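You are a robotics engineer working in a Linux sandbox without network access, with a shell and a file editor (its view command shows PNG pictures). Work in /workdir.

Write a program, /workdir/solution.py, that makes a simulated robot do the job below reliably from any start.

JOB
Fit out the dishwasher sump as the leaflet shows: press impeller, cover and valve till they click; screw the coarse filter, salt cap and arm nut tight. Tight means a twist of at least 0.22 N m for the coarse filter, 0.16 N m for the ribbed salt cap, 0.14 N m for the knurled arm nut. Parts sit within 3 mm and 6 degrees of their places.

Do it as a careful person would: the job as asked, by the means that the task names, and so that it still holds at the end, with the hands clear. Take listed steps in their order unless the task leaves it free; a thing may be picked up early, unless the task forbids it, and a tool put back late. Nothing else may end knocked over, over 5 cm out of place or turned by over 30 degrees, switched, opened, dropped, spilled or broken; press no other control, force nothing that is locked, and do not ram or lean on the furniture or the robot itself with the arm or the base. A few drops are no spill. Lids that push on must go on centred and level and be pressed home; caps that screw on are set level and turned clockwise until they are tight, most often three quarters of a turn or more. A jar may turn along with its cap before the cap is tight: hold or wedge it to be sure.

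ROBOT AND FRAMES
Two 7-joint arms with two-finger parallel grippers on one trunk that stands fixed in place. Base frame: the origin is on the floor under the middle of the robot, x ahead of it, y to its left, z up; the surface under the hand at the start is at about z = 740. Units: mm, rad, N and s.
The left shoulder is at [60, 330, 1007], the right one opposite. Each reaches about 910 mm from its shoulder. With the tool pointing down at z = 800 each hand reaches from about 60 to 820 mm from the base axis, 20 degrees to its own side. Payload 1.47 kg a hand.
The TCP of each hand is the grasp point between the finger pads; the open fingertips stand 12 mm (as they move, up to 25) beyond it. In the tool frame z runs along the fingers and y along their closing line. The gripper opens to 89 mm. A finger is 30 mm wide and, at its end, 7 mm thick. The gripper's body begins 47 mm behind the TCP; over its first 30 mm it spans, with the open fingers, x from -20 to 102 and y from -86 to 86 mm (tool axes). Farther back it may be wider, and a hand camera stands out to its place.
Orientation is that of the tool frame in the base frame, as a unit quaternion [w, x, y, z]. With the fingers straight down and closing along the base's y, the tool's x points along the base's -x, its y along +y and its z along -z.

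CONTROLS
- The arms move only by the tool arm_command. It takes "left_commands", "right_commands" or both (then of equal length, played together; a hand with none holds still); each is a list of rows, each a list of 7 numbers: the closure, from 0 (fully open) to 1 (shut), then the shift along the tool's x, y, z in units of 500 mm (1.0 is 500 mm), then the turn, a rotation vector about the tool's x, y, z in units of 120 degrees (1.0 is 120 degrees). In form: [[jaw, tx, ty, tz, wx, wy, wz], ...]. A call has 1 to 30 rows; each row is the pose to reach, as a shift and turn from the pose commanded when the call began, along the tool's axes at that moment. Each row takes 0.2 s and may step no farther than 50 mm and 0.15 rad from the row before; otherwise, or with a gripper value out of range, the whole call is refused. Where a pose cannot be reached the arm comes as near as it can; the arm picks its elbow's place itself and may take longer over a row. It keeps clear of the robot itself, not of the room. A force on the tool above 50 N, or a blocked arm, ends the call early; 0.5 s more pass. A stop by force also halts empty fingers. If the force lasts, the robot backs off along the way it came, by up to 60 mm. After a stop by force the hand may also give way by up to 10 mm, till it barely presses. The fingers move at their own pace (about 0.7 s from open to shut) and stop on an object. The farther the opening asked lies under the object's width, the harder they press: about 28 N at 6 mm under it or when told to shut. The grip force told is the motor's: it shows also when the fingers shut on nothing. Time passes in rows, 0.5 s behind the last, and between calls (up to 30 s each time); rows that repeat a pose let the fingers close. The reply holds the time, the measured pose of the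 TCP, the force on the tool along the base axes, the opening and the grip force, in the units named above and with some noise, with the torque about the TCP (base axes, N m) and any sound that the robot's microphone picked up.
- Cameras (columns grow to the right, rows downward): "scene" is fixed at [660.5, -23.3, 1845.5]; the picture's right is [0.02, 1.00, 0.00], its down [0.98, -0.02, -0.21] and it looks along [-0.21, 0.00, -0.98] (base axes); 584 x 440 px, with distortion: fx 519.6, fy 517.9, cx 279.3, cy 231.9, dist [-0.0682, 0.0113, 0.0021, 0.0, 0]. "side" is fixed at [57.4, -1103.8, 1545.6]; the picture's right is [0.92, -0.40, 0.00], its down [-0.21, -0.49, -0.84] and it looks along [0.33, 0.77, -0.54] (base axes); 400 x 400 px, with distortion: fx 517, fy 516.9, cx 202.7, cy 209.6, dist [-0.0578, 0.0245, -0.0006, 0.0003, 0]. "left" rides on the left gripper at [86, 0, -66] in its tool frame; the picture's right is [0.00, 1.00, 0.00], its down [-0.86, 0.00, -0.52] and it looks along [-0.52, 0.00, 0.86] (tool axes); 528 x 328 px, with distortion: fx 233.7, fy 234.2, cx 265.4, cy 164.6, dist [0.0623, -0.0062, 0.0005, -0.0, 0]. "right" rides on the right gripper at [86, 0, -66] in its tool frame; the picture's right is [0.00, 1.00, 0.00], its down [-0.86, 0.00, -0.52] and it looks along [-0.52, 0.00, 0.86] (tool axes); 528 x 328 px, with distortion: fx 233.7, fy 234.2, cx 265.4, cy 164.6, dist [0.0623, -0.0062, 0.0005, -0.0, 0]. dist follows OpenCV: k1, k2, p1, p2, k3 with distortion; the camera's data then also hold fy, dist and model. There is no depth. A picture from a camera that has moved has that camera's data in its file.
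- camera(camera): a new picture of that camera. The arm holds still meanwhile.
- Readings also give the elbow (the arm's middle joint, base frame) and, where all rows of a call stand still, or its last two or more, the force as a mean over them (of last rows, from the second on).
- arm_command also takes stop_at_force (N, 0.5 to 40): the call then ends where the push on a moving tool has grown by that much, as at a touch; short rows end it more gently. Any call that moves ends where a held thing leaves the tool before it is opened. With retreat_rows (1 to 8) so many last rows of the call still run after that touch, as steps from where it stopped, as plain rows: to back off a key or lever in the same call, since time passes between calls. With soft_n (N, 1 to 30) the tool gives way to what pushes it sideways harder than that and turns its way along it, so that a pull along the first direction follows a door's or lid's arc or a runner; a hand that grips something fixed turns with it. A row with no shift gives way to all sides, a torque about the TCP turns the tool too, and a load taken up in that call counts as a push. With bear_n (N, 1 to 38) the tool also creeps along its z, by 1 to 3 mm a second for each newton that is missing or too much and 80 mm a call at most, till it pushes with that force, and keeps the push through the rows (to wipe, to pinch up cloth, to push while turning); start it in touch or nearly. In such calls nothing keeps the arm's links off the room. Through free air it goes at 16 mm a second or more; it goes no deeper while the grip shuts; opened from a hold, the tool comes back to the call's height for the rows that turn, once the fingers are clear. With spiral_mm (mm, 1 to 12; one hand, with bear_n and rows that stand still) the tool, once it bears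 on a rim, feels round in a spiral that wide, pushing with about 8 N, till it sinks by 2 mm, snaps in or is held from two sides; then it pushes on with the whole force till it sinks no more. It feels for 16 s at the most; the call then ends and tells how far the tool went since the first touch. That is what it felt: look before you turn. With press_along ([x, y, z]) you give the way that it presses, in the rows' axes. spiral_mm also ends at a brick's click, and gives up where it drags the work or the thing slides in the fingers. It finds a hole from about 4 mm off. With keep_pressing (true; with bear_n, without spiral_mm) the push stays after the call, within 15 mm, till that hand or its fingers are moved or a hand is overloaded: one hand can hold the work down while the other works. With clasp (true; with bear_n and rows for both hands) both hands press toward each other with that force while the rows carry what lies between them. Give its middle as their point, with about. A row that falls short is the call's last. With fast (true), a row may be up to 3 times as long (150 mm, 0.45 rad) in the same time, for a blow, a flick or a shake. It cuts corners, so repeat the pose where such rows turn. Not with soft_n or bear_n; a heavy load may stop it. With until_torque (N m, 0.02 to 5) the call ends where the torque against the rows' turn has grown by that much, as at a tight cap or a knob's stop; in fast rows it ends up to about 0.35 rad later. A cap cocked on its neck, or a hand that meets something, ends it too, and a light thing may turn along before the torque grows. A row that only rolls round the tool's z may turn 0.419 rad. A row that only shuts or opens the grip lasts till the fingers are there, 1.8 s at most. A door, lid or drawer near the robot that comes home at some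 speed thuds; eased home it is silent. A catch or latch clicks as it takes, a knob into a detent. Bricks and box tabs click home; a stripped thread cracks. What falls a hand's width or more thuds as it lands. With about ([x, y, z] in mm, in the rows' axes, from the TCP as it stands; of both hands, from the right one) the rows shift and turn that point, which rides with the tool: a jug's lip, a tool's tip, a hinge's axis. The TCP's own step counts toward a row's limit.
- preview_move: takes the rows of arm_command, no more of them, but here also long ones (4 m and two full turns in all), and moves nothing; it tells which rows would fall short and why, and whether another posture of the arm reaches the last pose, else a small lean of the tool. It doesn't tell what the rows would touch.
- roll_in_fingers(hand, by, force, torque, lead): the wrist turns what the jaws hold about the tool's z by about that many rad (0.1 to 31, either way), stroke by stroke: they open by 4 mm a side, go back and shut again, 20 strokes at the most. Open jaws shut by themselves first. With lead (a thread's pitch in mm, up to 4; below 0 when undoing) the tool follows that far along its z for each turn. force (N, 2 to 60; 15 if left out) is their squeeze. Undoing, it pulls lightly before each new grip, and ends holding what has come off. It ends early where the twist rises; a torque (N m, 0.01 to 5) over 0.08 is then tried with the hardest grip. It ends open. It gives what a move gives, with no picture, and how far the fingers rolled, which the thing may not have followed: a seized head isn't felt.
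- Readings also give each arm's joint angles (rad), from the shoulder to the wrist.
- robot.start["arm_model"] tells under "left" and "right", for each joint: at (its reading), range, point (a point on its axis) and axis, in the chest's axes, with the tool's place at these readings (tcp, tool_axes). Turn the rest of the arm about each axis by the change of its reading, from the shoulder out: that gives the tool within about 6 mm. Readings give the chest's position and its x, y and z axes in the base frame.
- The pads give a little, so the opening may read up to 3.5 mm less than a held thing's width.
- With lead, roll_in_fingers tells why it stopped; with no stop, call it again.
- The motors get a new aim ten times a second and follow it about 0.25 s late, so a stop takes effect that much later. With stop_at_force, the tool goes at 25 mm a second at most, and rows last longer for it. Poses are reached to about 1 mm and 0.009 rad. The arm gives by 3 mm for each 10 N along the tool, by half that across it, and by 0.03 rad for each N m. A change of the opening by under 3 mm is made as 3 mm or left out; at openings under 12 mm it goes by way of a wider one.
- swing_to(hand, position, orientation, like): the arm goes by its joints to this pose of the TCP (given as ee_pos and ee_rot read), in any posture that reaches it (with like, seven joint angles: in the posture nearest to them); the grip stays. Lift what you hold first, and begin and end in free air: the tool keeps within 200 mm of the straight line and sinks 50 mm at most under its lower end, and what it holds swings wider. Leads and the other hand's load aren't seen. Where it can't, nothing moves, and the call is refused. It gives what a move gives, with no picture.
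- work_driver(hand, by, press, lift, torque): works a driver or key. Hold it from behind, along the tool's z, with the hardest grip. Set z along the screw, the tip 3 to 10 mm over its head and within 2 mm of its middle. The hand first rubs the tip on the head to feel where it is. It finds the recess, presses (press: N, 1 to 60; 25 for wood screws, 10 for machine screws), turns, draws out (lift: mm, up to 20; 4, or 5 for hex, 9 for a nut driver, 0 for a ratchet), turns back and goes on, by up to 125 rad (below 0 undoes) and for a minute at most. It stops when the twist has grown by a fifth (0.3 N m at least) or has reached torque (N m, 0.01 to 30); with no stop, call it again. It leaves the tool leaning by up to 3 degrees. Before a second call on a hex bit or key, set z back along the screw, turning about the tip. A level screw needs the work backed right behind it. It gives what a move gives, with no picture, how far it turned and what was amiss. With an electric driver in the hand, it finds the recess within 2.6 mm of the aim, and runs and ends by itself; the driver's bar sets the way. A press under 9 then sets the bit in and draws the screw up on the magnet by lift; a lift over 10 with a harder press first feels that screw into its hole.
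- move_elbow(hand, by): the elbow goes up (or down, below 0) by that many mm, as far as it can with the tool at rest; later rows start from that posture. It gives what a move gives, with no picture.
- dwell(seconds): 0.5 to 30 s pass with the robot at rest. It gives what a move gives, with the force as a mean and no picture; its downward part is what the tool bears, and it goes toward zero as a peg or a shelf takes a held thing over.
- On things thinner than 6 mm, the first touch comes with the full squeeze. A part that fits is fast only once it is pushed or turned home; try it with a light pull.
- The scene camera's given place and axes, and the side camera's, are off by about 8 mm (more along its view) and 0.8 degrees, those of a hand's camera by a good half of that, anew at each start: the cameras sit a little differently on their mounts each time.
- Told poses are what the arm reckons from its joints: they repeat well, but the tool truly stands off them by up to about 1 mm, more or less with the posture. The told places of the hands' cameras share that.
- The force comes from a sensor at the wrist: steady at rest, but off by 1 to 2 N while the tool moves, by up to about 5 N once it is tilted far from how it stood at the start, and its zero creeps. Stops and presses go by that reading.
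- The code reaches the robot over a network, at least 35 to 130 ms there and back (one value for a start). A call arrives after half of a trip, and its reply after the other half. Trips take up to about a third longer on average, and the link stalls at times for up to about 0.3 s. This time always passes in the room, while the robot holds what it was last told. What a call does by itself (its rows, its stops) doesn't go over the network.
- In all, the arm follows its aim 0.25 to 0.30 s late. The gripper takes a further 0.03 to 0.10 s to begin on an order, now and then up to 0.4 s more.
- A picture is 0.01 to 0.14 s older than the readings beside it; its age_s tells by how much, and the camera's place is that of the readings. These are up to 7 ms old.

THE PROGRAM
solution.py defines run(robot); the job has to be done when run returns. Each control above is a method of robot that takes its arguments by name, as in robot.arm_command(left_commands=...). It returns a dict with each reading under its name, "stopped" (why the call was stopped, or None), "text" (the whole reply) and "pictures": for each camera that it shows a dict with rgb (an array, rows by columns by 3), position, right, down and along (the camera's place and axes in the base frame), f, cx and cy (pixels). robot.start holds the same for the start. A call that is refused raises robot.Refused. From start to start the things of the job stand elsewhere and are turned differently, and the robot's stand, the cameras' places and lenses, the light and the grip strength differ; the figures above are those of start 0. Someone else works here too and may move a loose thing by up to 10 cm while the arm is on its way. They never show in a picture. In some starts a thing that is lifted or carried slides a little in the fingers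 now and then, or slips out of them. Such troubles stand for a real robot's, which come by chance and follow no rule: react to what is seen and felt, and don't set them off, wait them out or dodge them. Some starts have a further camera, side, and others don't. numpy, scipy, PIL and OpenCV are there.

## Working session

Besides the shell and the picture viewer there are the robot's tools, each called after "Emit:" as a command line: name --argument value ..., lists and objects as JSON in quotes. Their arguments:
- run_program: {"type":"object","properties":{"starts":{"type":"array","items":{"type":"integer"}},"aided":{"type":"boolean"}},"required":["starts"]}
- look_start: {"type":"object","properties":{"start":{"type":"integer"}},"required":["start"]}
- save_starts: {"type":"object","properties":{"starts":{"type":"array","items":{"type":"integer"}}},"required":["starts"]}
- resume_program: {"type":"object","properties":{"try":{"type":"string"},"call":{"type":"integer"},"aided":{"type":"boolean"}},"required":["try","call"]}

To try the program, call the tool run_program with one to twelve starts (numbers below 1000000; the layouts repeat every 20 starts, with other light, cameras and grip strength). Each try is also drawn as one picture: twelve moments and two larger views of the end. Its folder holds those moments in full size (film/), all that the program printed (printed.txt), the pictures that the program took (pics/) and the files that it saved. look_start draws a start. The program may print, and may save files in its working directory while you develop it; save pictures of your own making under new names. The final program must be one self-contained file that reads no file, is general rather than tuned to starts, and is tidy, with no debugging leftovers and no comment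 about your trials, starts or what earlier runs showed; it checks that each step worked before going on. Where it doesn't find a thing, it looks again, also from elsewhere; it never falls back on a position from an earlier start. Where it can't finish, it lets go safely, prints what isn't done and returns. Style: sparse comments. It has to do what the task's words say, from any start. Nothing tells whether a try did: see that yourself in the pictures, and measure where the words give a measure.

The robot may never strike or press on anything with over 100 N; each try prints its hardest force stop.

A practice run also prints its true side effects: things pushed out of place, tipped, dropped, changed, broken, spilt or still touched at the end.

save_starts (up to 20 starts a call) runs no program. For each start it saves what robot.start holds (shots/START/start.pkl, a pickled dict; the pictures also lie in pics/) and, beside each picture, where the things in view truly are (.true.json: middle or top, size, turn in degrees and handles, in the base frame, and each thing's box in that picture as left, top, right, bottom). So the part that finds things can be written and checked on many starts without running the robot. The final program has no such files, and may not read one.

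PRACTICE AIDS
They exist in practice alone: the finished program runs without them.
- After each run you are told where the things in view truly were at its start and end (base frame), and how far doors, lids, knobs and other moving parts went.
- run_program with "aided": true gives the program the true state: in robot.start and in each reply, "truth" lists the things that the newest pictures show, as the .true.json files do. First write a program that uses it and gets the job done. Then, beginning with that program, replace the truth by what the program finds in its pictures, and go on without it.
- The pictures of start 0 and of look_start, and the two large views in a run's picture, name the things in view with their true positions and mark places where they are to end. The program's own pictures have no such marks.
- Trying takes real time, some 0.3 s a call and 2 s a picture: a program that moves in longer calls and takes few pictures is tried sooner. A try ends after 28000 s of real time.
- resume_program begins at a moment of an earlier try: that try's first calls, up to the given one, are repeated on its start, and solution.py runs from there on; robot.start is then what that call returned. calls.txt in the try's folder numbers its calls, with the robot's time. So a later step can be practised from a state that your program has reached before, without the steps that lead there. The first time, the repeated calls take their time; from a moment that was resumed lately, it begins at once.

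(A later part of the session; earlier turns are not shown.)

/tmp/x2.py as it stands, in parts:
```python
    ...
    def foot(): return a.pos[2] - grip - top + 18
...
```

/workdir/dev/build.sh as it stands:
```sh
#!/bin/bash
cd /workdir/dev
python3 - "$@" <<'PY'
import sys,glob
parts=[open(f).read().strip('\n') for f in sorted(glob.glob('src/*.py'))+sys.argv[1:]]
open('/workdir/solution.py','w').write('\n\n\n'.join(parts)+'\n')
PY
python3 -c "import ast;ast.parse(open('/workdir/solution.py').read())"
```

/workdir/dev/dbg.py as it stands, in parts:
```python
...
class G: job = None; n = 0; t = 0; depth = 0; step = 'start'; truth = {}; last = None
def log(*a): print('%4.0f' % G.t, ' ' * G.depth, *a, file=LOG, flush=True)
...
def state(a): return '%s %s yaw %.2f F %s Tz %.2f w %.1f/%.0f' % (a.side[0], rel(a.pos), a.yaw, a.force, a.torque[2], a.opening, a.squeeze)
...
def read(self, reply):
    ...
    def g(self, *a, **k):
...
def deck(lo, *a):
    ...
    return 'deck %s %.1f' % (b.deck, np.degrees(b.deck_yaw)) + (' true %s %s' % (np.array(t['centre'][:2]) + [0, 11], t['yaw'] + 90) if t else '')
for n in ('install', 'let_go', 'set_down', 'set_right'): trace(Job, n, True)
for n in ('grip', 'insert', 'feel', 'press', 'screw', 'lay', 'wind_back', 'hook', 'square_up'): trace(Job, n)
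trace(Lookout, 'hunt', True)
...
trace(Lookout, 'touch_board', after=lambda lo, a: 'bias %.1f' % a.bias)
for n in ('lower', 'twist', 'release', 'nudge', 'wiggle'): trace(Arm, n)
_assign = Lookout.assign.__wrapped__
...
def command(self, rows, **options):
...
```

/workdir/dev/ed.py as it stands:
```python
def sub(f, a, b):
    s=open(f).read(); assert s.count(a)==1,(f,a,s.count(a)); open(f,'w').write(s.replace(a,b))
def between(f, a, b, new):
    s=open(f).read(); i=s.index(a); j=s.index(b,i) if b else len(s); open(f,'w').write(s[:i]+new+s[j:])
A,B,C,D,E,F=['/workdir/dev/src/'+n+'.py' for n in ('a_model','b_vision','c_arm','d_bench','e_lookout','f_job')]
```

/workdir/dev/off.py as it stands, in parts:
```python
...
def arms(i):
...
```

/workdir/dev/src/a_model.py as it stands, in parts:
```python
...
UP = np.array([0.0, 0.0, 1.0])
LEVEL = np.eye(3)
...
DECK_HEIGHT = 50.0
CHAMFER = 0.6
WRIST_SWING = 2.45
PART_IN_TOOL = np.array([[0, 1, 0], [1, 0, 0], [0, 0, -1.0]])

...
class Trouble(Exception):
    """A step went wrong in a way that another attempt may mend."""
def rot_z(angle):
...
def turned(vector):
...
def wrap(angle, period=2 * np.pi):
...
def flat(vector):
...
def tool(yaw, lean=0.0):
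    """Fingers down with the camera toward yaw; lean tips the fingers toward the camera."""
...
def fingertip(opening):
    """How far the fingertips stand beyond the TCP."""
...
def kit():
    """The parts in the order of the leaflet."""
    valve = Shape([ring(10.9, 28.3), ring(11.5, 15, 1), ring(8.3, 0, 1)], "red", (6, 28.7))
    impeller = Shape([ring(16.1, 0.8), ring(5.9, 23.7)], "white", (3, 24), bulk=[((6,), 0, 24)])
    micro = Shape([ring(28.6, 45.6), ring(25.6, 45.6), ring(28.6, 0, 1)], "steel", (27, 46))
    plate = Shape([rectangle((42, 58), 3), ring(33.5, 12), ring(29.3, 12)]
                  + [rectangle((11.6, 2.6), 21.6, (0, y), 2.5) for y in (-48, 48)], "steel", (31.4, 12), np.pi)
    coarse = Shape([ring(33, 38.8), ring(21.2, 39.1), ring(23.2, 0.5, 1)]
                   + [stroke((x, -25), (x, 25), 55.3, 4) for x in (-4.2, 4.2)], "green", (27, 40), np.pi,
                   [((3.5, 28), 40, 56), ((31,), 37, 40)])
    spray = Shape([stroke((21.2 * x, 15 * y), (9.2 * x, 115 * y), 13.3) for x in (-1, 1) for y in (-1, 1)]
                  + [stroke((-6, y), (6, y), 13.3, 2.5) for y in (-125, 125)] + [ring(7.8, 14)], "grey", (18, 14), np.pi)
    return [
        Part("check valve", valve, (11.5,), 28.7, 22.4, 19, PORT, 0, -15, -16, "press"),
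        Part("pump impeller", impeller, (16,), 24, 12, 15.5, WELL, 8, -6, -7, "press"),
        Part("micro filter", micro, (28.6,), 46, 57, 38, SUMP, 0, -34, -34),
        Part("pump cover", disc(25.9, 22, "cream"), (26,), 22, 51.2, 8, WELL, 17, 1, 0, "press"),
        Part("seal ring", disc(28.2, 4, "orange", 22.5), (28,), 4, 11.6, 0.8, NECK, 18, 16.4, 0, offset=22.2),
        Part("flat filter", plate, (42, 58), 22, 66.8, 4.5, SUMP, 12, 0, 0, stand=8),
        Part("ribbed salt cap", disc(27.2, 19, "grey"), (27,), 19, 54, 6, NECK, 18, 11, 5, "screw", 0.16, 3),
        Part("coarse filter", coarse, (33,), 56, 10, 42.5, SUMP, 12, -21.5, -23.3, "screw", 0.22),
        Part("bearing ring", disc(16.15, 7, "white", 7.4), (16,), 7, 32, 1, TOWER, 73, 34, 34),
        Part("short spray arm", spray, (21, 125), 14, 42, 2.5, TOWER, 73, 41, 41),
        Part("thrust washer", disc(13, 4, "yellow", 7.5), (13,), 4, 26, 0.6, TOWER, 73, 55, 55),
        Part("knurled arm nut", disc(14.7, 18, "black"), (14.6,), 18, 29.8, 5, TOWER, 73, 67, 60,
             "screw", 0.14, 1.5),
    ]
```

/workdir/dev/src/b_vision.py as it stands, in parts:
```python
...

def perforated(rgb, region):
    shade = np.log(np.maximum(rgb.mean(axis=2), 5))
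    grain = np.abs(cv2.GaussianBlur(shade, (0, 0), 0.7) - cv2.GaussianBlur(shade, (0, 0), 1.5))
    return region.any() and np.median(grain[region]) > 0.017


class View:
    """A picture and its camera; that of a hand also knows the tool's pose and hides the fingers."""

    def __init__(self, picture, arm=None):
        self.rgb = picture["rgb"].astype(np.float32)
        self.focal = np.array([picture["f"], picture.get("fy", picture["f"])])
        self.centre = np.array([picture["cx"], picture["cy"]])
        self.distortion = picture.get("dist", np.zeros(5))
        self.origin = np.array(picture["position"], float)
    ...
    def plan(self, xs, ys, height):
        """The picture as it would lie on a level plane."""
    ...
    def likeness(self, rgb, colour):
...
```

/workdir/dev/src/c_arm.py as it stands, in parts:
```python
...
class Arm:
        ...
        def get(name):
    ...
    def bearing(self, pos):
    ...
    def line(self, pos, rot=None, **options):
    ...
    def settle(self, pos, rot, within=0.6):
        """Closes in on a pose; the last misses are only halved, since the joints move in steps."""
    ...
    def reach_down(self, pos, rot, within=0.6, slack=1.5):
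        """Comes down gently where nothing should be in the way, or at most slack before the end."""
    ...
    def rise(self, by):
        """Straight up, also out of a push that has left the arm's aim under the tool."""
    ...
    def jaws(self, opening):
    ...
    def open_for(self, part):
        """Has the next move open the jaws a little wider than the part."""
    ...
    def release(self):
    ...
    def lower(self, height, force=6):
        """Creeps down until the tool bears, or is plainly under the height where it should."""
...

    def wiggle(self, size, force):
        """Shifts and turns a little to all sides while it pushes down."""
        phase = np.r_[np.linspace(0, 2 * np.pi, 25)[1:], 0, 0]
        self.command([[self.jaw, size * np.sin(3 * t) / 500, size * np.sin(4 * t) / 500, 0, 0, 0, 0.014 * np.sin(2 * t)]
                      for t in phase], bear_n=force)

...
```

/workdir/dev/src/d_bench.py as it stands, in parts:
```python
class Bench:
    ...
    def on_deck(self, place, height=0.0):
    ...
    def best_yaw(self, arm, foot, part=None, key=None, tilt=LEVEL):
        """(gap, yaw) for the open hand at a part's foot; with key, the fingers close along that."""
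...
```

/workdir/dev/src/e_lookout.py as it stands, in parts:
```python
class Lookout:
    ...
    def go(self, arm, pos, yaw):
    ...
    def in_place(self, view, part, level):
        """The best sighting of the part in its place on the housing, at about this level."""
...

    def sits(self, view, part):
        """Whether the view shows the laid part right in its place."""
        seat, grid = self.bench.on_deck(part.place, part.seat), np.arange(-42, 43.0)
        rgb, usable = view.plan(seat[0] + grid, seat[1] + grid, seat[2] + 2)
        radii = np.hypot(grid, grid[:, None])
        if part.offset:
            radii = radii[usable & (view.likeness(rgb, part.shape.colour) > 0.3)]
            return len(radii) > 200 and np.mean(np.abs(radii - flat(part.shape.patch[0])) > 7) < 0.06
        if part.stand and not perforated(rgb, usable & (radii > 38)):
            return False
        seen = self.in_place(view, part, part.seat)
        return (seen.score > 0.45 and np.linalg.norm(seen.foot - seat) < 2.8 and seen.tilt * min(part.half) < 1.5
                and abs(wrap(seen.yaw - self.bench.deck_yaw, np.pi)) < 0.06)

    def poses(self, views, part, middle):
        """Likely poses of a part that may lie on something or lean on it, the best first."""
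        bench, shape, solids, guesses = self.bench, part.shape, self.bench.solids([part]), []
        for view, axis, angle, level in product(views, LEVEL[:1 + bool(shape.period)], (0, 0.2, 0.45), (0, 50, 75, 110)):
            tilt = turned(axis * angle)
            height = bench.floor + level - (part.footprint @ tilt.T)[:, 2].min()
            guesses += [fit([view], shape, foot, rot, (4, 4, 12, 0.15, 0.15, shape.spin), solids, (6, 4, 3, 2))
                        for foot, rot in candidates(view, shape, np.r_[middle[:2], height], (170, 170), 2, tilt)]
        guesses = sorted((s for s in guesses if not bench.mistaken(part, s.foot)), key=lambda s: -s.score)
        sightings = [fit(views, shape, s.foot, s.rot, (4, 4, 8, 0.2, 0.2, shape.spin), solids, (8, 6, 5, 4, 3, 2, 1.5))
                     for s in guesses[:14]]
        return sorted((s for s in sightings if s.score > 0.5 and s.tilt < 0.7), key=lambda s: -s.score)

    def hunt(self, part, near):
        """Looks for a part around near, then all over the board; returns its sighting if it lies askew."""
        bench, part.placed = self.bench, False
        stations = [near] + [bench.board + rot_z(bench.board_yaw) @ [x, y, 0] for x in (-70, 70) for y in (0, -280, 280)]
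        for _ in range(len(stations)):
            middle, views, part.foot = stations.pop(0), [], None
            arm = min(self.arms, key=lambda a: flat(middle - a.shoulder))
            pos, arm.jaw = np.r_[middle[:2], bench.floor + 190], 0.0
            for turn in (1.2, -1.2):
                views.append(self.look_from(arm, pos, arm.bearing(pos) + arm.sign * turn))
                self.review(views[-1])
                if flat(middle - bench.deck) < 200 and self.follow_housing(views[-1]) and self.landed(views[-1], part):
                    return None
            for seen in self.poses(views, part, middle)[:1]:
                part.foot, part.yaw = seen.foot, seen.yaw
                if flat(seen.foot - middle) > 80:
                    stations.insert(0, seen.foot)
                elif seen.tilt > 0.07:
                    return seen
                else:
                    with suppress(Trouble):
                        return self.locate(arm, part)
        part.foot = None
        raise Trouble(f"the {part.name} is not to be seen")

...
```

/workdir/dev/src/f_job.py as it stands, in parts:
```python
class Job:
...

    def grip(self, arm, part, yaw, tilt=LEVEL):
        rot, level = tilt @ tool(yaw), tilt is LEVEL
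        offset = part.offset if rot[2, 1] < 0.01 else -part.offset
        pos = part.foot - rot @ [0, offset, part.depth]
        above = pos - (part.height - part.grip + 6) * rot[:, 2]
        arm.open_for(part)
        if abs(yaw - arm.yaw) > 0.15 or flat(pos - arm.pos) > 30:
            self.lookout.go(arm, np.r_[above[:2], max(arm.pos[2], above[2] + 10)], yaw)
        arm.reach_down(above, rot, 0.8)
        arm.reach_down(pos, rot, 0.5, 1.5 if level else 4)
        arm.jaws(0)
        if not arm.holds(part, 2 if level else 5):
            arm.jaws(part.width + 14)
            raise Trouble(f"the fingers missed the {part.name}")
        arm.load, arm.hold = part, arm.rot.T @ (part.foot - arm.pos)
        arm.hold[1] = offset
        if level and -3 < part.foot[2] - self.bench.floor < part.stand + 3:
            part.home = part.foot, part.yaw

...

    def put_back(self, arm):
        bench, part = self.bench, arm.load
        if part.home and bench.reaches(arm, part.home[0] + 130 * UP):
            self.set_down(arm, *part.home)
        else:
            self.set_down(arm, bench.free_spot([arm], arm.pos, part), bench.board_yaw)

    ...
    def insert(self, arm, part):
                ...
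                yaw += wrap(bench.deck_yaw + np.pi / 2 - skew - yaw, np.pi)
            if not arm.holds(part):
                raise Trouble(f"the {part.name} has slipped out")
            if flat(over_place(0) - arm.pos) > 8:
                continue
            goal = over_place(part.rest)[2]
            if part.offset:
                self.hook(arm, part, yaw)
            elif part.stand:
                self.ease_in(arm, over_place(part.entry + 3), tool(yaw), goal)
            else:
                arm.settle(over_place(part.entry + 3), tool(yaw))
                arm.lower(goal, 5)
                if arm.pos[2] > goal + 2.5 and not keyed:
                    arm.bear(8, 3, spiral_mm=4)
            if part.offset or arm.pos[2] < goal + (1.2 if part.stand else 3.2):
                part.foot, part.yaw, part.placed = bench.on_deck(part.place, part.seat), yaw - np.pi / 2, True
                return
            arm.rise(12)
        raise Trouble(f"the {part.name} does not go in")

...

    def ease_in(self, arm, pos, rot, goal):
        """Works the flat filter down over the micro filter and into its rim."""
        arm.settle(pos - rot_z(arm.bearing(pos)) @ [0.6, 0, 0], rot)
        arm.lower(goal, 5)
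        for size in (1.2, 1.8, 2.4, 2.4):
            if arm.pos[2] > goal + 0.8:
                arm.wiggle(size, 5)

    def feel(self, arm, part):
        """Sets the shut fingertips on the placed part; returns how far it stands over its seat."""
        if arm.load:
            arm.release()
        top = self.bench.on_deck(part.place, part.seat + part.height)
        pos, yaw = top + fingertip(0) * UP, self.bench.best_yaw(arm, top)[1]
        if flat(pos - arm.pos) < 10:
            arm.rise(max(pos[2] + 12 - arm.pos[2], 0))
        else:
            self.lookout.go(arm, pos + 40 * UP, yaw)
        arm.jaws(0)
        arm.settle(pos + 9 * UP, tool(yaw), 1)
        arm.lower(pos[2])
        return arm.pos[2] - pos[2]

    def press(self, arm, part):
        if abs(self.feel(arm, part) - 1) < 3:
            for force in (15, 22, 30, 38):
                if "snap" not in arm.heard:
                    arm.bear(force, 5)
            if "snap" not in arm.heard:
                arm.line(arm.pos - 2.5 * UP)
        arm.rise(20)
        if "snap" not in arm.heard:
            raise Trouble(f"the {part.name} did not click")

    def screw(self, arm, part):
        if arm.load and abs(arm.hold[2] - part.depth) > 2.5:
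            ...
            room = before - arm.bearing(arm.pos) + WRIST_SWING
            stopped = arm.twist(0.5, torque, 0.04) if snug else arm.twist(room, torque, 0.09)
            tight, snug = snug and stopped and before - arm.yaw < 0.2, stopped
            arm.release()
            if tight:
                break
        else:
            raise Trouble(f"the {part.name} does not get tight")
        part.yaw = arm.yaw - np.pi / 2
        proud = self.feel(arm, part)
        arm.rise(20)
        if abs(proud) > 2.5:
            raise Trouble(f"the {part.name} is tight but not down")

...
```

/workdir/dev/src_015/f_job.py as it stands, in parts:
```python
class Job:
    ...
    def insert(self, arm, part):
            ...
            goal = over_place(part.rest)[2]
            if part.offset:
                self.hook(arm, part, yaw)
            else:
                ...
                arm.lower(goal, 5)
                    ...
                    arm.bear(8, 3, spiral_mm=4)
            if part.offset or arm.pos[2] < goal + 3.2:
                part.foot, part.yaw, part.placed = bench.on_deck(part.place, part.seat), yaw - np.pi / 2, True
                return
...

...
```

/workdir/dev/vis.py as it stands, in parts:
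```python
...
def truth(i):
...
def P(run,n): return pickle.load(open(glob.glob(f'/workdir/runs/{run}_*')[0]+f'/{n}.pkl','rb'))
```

```bash
cd /workdir/runs; ls 017_start105 017_start105/film | head -70 | tr '\n' ' '; grep -n "" 017_start105/calls.txt | sed -n 150,175p | cut -c1-200;  c(){ sed 's/  */ /g; s/\[ /[/g; s/ \]/]/g' 017_start$1/log.txt | awk "/$2/{f=1} f" | grep -v "fit seen\|follow_housing\|in_place\|< sits" | head -$3 | cut -c1-200; }; c 104 PLAN 8; c 100 PLAN 16
```

```text
017_start105: 001_start.pkl 002_start.pkl 003_start.pkl 004_start.pkl 005_start.pkl 006_start.pkl 007_start.pkl 008_start.pkl 009_micro_filter.pkl 010_micro_filter.pkl 011_micro_filter.pkl 012_micro_filter.pkl 013_flat_filter.pkl 014_flat_filter.pkl 015_flat_filter.pkl 016_flat_filter.pkl 017_flat_filter.pkl 018_flat_filter.pkl 019_flat_filter.pkl 020_flat_filter.pkl 021_flat_filter.pkl 022_flat_filter.pkl 023_seal_ring.pkl 024_seal_ring.pkl 025_seal_ring.pkl 026_seal_ring.pkl 027_seal_ring.pkl 028_seal_ring.pkl 029_seal_ring.pkl 030_short_spray_arm.pkl 031_short_spray_arm.pkl 032_short_spray_arm.pkl 033_short_spray_arm.pkl 034_short_spray_arm.pkl 035_short_spray_arm.pkl 036_short_spray_arm.pkl 037_short_spray_arm.pkl 038_short_spray_arm.pkl calls.txt film film.png log.txt pics printed.txt solution.py  017_start105/film: 00_0s.png 01_26s.png 02_53s.png 03_76s.png 04_103s.png 05_130s.png 06_167s.png 07_210s.png 08_265s.png 09_333s.png 10_426s.png 11_523s.png 150:150 312.3 s arm_command
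151:151 313.3 s arm_command
152:152 314.5 s arm_command
153:153 316.1 s arm_command
154:154 316.2 s camera
155:155 320.5 s arm_command
156:156 322.9 s arm_command
157:157 323.0 s camera
158:158 325.7 s arm_command
159:159 326.9 s arm_command
160:160 327.9 s arm_command
161:161 329.7 s arm_command
162:162 331.7 s arm_command
163:163 332.9 s arm_command
164:164 334.2 s arm_command
165:165 336.4 s arm_command
166:166 336.4 s camera
167:167 340.2 s arm_command
168:168 342.4 s arm_command
169:169 342.5 s camera
170:170 355.9 s arm_command
171:171 360.3 s arm_command
172:172 361.5 s arm_command
173:173 362.5 s arm_command
174:174 363.5 s arm_command
175:175 364.5 s arm_command
 290 PLAN 15
 293 DROP
 294 > hunt seal ring@[-86.2 -199.4 -50.] 0 [613.1 -207.2 876.8]
 298 look 022_seal_ring TRUE [-45.1 -92.4 0.] -2.0 tilt 0
 298 < hunt seal ring@[-45.3 -91.9 3.3] -0 [613.1 -207.2 876.8] -> 
 298 RECOVERED seal True
 302 look 023_short_spray_arm TRUE [1. -375.3 -50.] 90.0 tilt 0
 302 < locate r [0.1 -374.9 33.7] yaw -0.00 F [-0.5 -0.2 -0.1] Tz 0.01 w 55.6/0 short spray arm@[0.6 -375. -50.] 90 -> 
 273 PLAN 17
 276 ! r [-24.5 -95.2 65.3] yaw -1.71 F [0.3 -0.3 0.3] Tz 0.00 w 0.0/22 ['stopped in row 6 (right hand): the held thing left the tool; the commanded pose is now the measured one']
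 276 TROUBLE the right hand was stopped on its way
 276 > hunt seal ring@[-85. -197.5 -50.] 0 [512.8 -160.9 877.3]
 280 look 022_seal_ring TRUE [-50.3 -105.3 -6.] 26.0 tilt 28
 286 look 023_seal_ring TRUE [-50.7 -106.6 -6.] 26.0 tilt 28
 286 < poses [,] seal ring [512.8 -160.9 877.3] -> [seen [-51.2 -105. 14.3] score 0.86 (1.00 0.86 0.92) tilt 29.3 yaw -25.7, seen [-51.2 -105. 14.2] score 0.83 (1.00 0.83 0.91) tilt 29.3 yaw -16.2] 
 286 < hunt seal ring@[-51.2 -105. 14.3] -26 [512.8 -160.9 877.3] -> seen [-51.2 -105. 14.3] score 0.86 (1.00 0.86 0.92) tilt 29.3 yaw -25.7 
 286 > set_right seal ring@[-51.2 -105. 14.3] -26 seen [-51.2 -105. 14.3] score 0.86 (1.00 0.86 0.92) tilt 29.3 yaw -25.7
 306 < grip r [-48.4 -98.5 47.5] yaw -0.38 F [0.3 0. 0.5] Tz 0.03 w 10.8/28 seal ring@[-51.2 -105. 14.3] -26 -0.38 -> 
 308 > set_down r [-48.6 -98.6 78.1] yaw -0.38 F [0.5 -0.2 0.2] Tz 0.05 w 10.8/28 [452.3 -263.2 762.] 0.00
 314 < lower r [-76.3 -177.8 -23.7] yaw -0.35 F [-0.7 -0.1 3.4] Tz 0.01 w 10.8/28 787.48 4 -> 
 316 < release r [-76.3 -177.8 -23.7] yaw -0.35 F [0.5 0.4 0.2] Tz 0.00 w 22.0/0 -> 
 316 < set_down r [-76.3 -177.8 -23.7] yaw -0.35 F [0.5 0.4 0.2] Tz 0.00 w 22.0/0 [452.3 -263.2 762.] 0.00 -> 
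 316 < set_right seal ring@[-85.2 -198.9 -50.] -110 seen [-51.2 -105. 14.3] score 0.86 (1.00 0.86 0.92) tilt 29.3 yaw -25.7 -> 
 319 look 024_seal_ring TRUE [-83.6 -198.7 -50.] 23.0 tilt 0
```

```bash
cd /workdir/dev
cat > /tmp/ed3.py <<'EOF'
exec(open('/workdir/dev/ed.py').read())
between(F,'    def ease_in(self','    def press(','''    def ease_in(self, arm, pos, rot, goal):
        """Feels the flat filter over the micro filter, led by the torque, then wiggles it into its rim."""
        pos = pos - rot_z(arm.bearing(pos)) @ [0.5, 0, 0]
        for _ in range(6):
            arm.settle(pos, rot)
            pos, force, torque = arm.pos, arm.force, arm.torque
            arm.lower(goal, 4)
            if arm.pos[2] < goal + 6.5:
                break
            force, torque = arm.force - force, arm.torque - torque
            lever = np.cross(UP, 1000 * torque - np.cross(rot @ arm.hold, force)) / max(force[2], 2)
            pos = np.r_[pos[:2] + lever[:2] / max(flat(lever), 10), arm.pos[2] + 2.5]
            arm.line(pos + 2 * UP, rot)
        for size in (1.2, 1.8, 2.4):
            if arm.pos[2] < goal + 6.5:
                arm.wiggle(size, 6)
            if arm.pos[2] < goal + 0.3:
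                return

    def feel(self, arm, part, aside=(0, 0)):
        """Sets the shut fingertips on the placed part; returns how far it stands over its seat."""
        if arm.load:
            arm.release()
        top = self.bench.on_deck(np.add(part.place, aside), part.seat + part.height)
        pos, yaw = top + fingertip(0) * UP, self.bench.best_yaw(arm, top)[1]
        if flat(pos - arm.pos) < 10:
            arm.rise(max(pos[2] + 12 - arm.pos[2], 0))
        else:
            self.lookout.go(arm, pos + 30 * UP, yaw)
        arm.jaws(0)
        arm.settle(pos + 9 * UP, tool(yaw), 1)
        arm.lower(pos[2])
        return arm.pos[2] - pos[2]

''')
sub(F,"arm.pos[2] < goal + (1.2 if part.stand else 3.2):","arm.pos[2] < goal + 3.2:")
sub(F,'''        yaw = arm.yaw
        for turn in (0, -1.2''','''        if part.stand:
            proud = [self.feel(arm, part, (0, y)) for y in (-LUGS, LUGS)]
            arm.rise(20)
            if np.abs(proud).max() > 2:
                raise Trouble(f"the {part.name} is not down in its rim")
            return
        yaw = arm.yaw
        for turn in (0, -1.2''')
sub(A,"CHAMFER = 0.6\n","CHAMFER = 0.6\nLUGS = 48.0\n")
sub(A,"for y in (-48, 48)]","for y in (-LUGS, LUGS)]")
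between(B,'def perforated','class View','')
between(E,'    def sits(self','    def poses(','''    def sits(self, view, part):
        """Whether the view shows the laid part right in its place."""
        seat, grid = self.bench.on_deck(part.place, part.seat), np.arange(-42, 43.0)
        if part.offset:
            rgb, usable = view.plan(seat[0] + grid, seat[1] + grid, seat[2] + 2)
            radii = np.hypot(grid, grid[:, None])[usable & (view.likeness(rgb, part.shape.colour) > 0.3)]
            return len(radii) > 200 and np.mean(np.abs(radii - flat(part.shape.patch[0])) > 7) < 0.06
        seen = self.in_place(view, part, part.seat)
        return (seen.score > 0.45 and np.linalg.norm(seen.foot - seat) < 2.8 and seen.tilt * min(part.half) < 1.5
                and abs(wrap(seen.yaw - self.bench.deck_yaw, np.pi)) < 0.06)

''')
sub(E,"elif seen.tilt > 0.07:","elif seen.tilt > 0.07 or bench.best_yaw(arm, part.foot, part, part.key)[0] < -4 < seen.foot[2] - bench.floor:")
sub(C,'''    def wiggle(self''','''    def drag(self, shift, force):
        self.command([np.r_[self.jaw, self.rot.T @ shift * t / 500, 0, 0, 0] for t in np.linspace(0, 1, 10)], bear_n=force)

    def wiggle(self''')
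between(F,'    def grip(self','    def put_back(','''    def grip(self, arm, part, yaw, tilt=LEVEL, along=0.0):
        rot, level = tilt @ tool(yaw), tilt is LEVEL
        offset = part.offset if rot[2, 1] < 0.01 else -part.offset
        pos = part.foot + along * (tilt @ rot_z(part.yaw))[:, 1] - rot @ [0, offset, part.depth]
        above = pos - (part.height - part.grip + 6) * rot[:, 2]
        arm.open_for(part)
        if abs(yaw - arm.yaw) > 0.15 or flat(pos - arm.pos) > 30:
            self.lookout.go(arm, np.r_[above[:2], max(arm.pos[2], above[2] + 10)], yaw)
        arm.reach_down(above, rot, 0.8)
        arm.reach_down(pos, rot, 0.5, 1.5 if level else 4)
        arm.jaws(0)
        if not arm.holds(part, 2 if level else 5 + abs(along) / 4):
            arm.jaws(part.width + 14)
            raise Trouble(f"the fingers missed the {part.name}")
        arm.load, arm.hold = part, arm.rot.T @ (part.foot - arm.pos)
        arm.hold[1] = offset
        if level and -3 < part.foot[2] - self.bench.floor < part.stand + 3:
            part.home = part.foot, part.yaw

    def set_right(self, part, seen):
        """Takes a part that lies askew, with the hand leaning to match, and lays it on the board."""
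        bench, arm = self.bench, min(self.arms, key=lambda a: flat(part.foot - a.shoulder))
        if part.offset and flat(part.foot - bench.on_deck(part.place)) < 6:
            return self.stroke_down(arm, part, seen.downhill)
        tilt = turned(rot_z(seen.downhill) @ [0, seen.tilt, 0])
        key = part.key if part.shape.period else seen.downhill + (0 if part.offset else np.pi / 2)
        grips = [(*bench.best_yaw(arm, part.foot + along * seen.rot[:, 1], part, key, tilt), along)
                 for along in (0, -25, 25, -50, 50) if abs(along) <= max(part.half[-1] - 70, 0)]
        _, yaw, along = max(grips, key=lambda g: min(g[0], 2))
        self.grip(arm, part, yaw, tilt, along)
        if not arm.line(arm.pos + 30 * UP, stop_at_force=15):
            arm.load = None
            arm.jaws(part.width + 14)
            raise Trouble(f"the {part.name} does not come free")
        self.put_back(arm)

    def stroke_down(self, arm, part, downhill):
        """Strokes the high side of a ring that hangs on its neck outward and down."""
        bench, outward, arm.jaw = self.bench, -rot_z(downhill)[:, 0], 1.0
        spot = bench.on_deck(part.place, part.entry + part.height) + 26 * outward
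        self.lookout.go(arm, spot + (fingertip(0) + 12) * UP, bench.best_yaw(arm, spot, key=downhill)[1])
        arm.lower(spot[2] + fingertip(0), 3)
        arm.drag(5.5 * outward, 3)
        arm.lower(bench.deck[2] + part.height + fingertip(0), 4)
        arm.rise(30)
        part.foot, part.placed = bench.on_deck(part.place, part.seat), True

''')
s=open('/workdir/dev/dbg.py').read()
s=s.replace("'nudge', 'wiggle')","'nudge', 'wiggle', 'drag')").replace("'set_down', 'set_right')","'set_down', 'set_right', 'stroke_down')").replace("'hook', 'square_up')","'hook', 'square_up', 'ease_in')")
s+='''
_holds = Arm.holds
def holds(self, *a):
    ok = _holds(self, *a)
    if not ok: log('not holding', state(self))
    return ok
Arm.holds = holds
'''
open('/workdir/dev/dbg.py','w').write(s)
EOF
python3 /tmp/ed3.py; cd /workdir/runs; grep -h "< feel" 015_start*/log.txt | sed 's/  */ /g' | awk '{n=$0; sub(/@.*/,"",n); k=split(n,a," "); print a[k], $NF}' | sort | awk '{v[$1]=v[$1]" "$2} END{for(k in v) print k, v[k]}'
cd /workdir/dev; cat > /tmp/t15.py <<'EOF'
exec(open('/workdir/dev/off.py').read())
A=arms(2)
for r,s,n0,k in [(17,102,26,'short')]:
    vs=[G(r,s,n) for n in (n0,n0+1)]; v=vs[1]; p=v.P[k]; t=v.truth.get(p.name); p.foot=None; bench=v.bench; part=p
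    c=np.array(t['centre']); seen=v.lo.poses(vs,p,c+[20,-15,0])[0]; p.foot,p.yaw=seen.foot,seen.yaw
    arm=A['right']; tilt=turned(rot_z(seen.downhill)@[0,seen.tilt,0])
    print([(*np.round(bench.best_yaw(arm, part.foot + along * seen.rot[:, 1], part, p.key, tilt),2), along) for along in (0, -25, 25, -50, 50)])
    print(seen.rot[:,1],(tilt@rot_z(p.yaw))[:,1])
EOF
python3 /tmp/t15.py
```

```text
cap  -0.20 -0.20 -0.30 -0.40 -0.50 -0.60 0.00 0.00 0.00 0.00
nut  -0.30 0.10 0.10 0.10 0.50
filter  0.20 0.20 0.30 0.40 0.40 0.50 0.60 0.60 0.60 0.70
valve  1.30 1.30 1.40 1.40 1.40 1.40 1.40 1.50 1.60 1.80
impeller  1.00 1.10 1.10 1.10 1.20 1.20 1.20 1.20 1.30 1.40
cover  0.70 0.80 0.90 0.90 1.00 1.00 1.00 1.10 1.20 1.30
[(np.float64(-9.02), np.float64(2.06), 0), (np.float64(-8.41), np.float64(2.06), -25), (np.float64(2.98), np.float64(2.06), 25), (np.float64(-13.54), np.float64(2.06), -50), (np.float64(5.25), np.float64(2.06), 50)]
[ 0.48 -0.87 -0.13] [ 0.47 -0.87 -0.13]
```

```bash
cd /workdir/dev; python3 - <<'EOF'
exec(open('/workdir/dev/ed.py').read())
sub(E,"part, part.key)[0] < -4 < seen.foot[2] - bench.floor:","part, part.key)[0] < -2.5:")
EOF
./build.sh dbg.py; python3 -m pyflakes ../solution.py 2>&1 | head; cp -r src src_018
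```

```text
python3.13: No module named pyflakes
```

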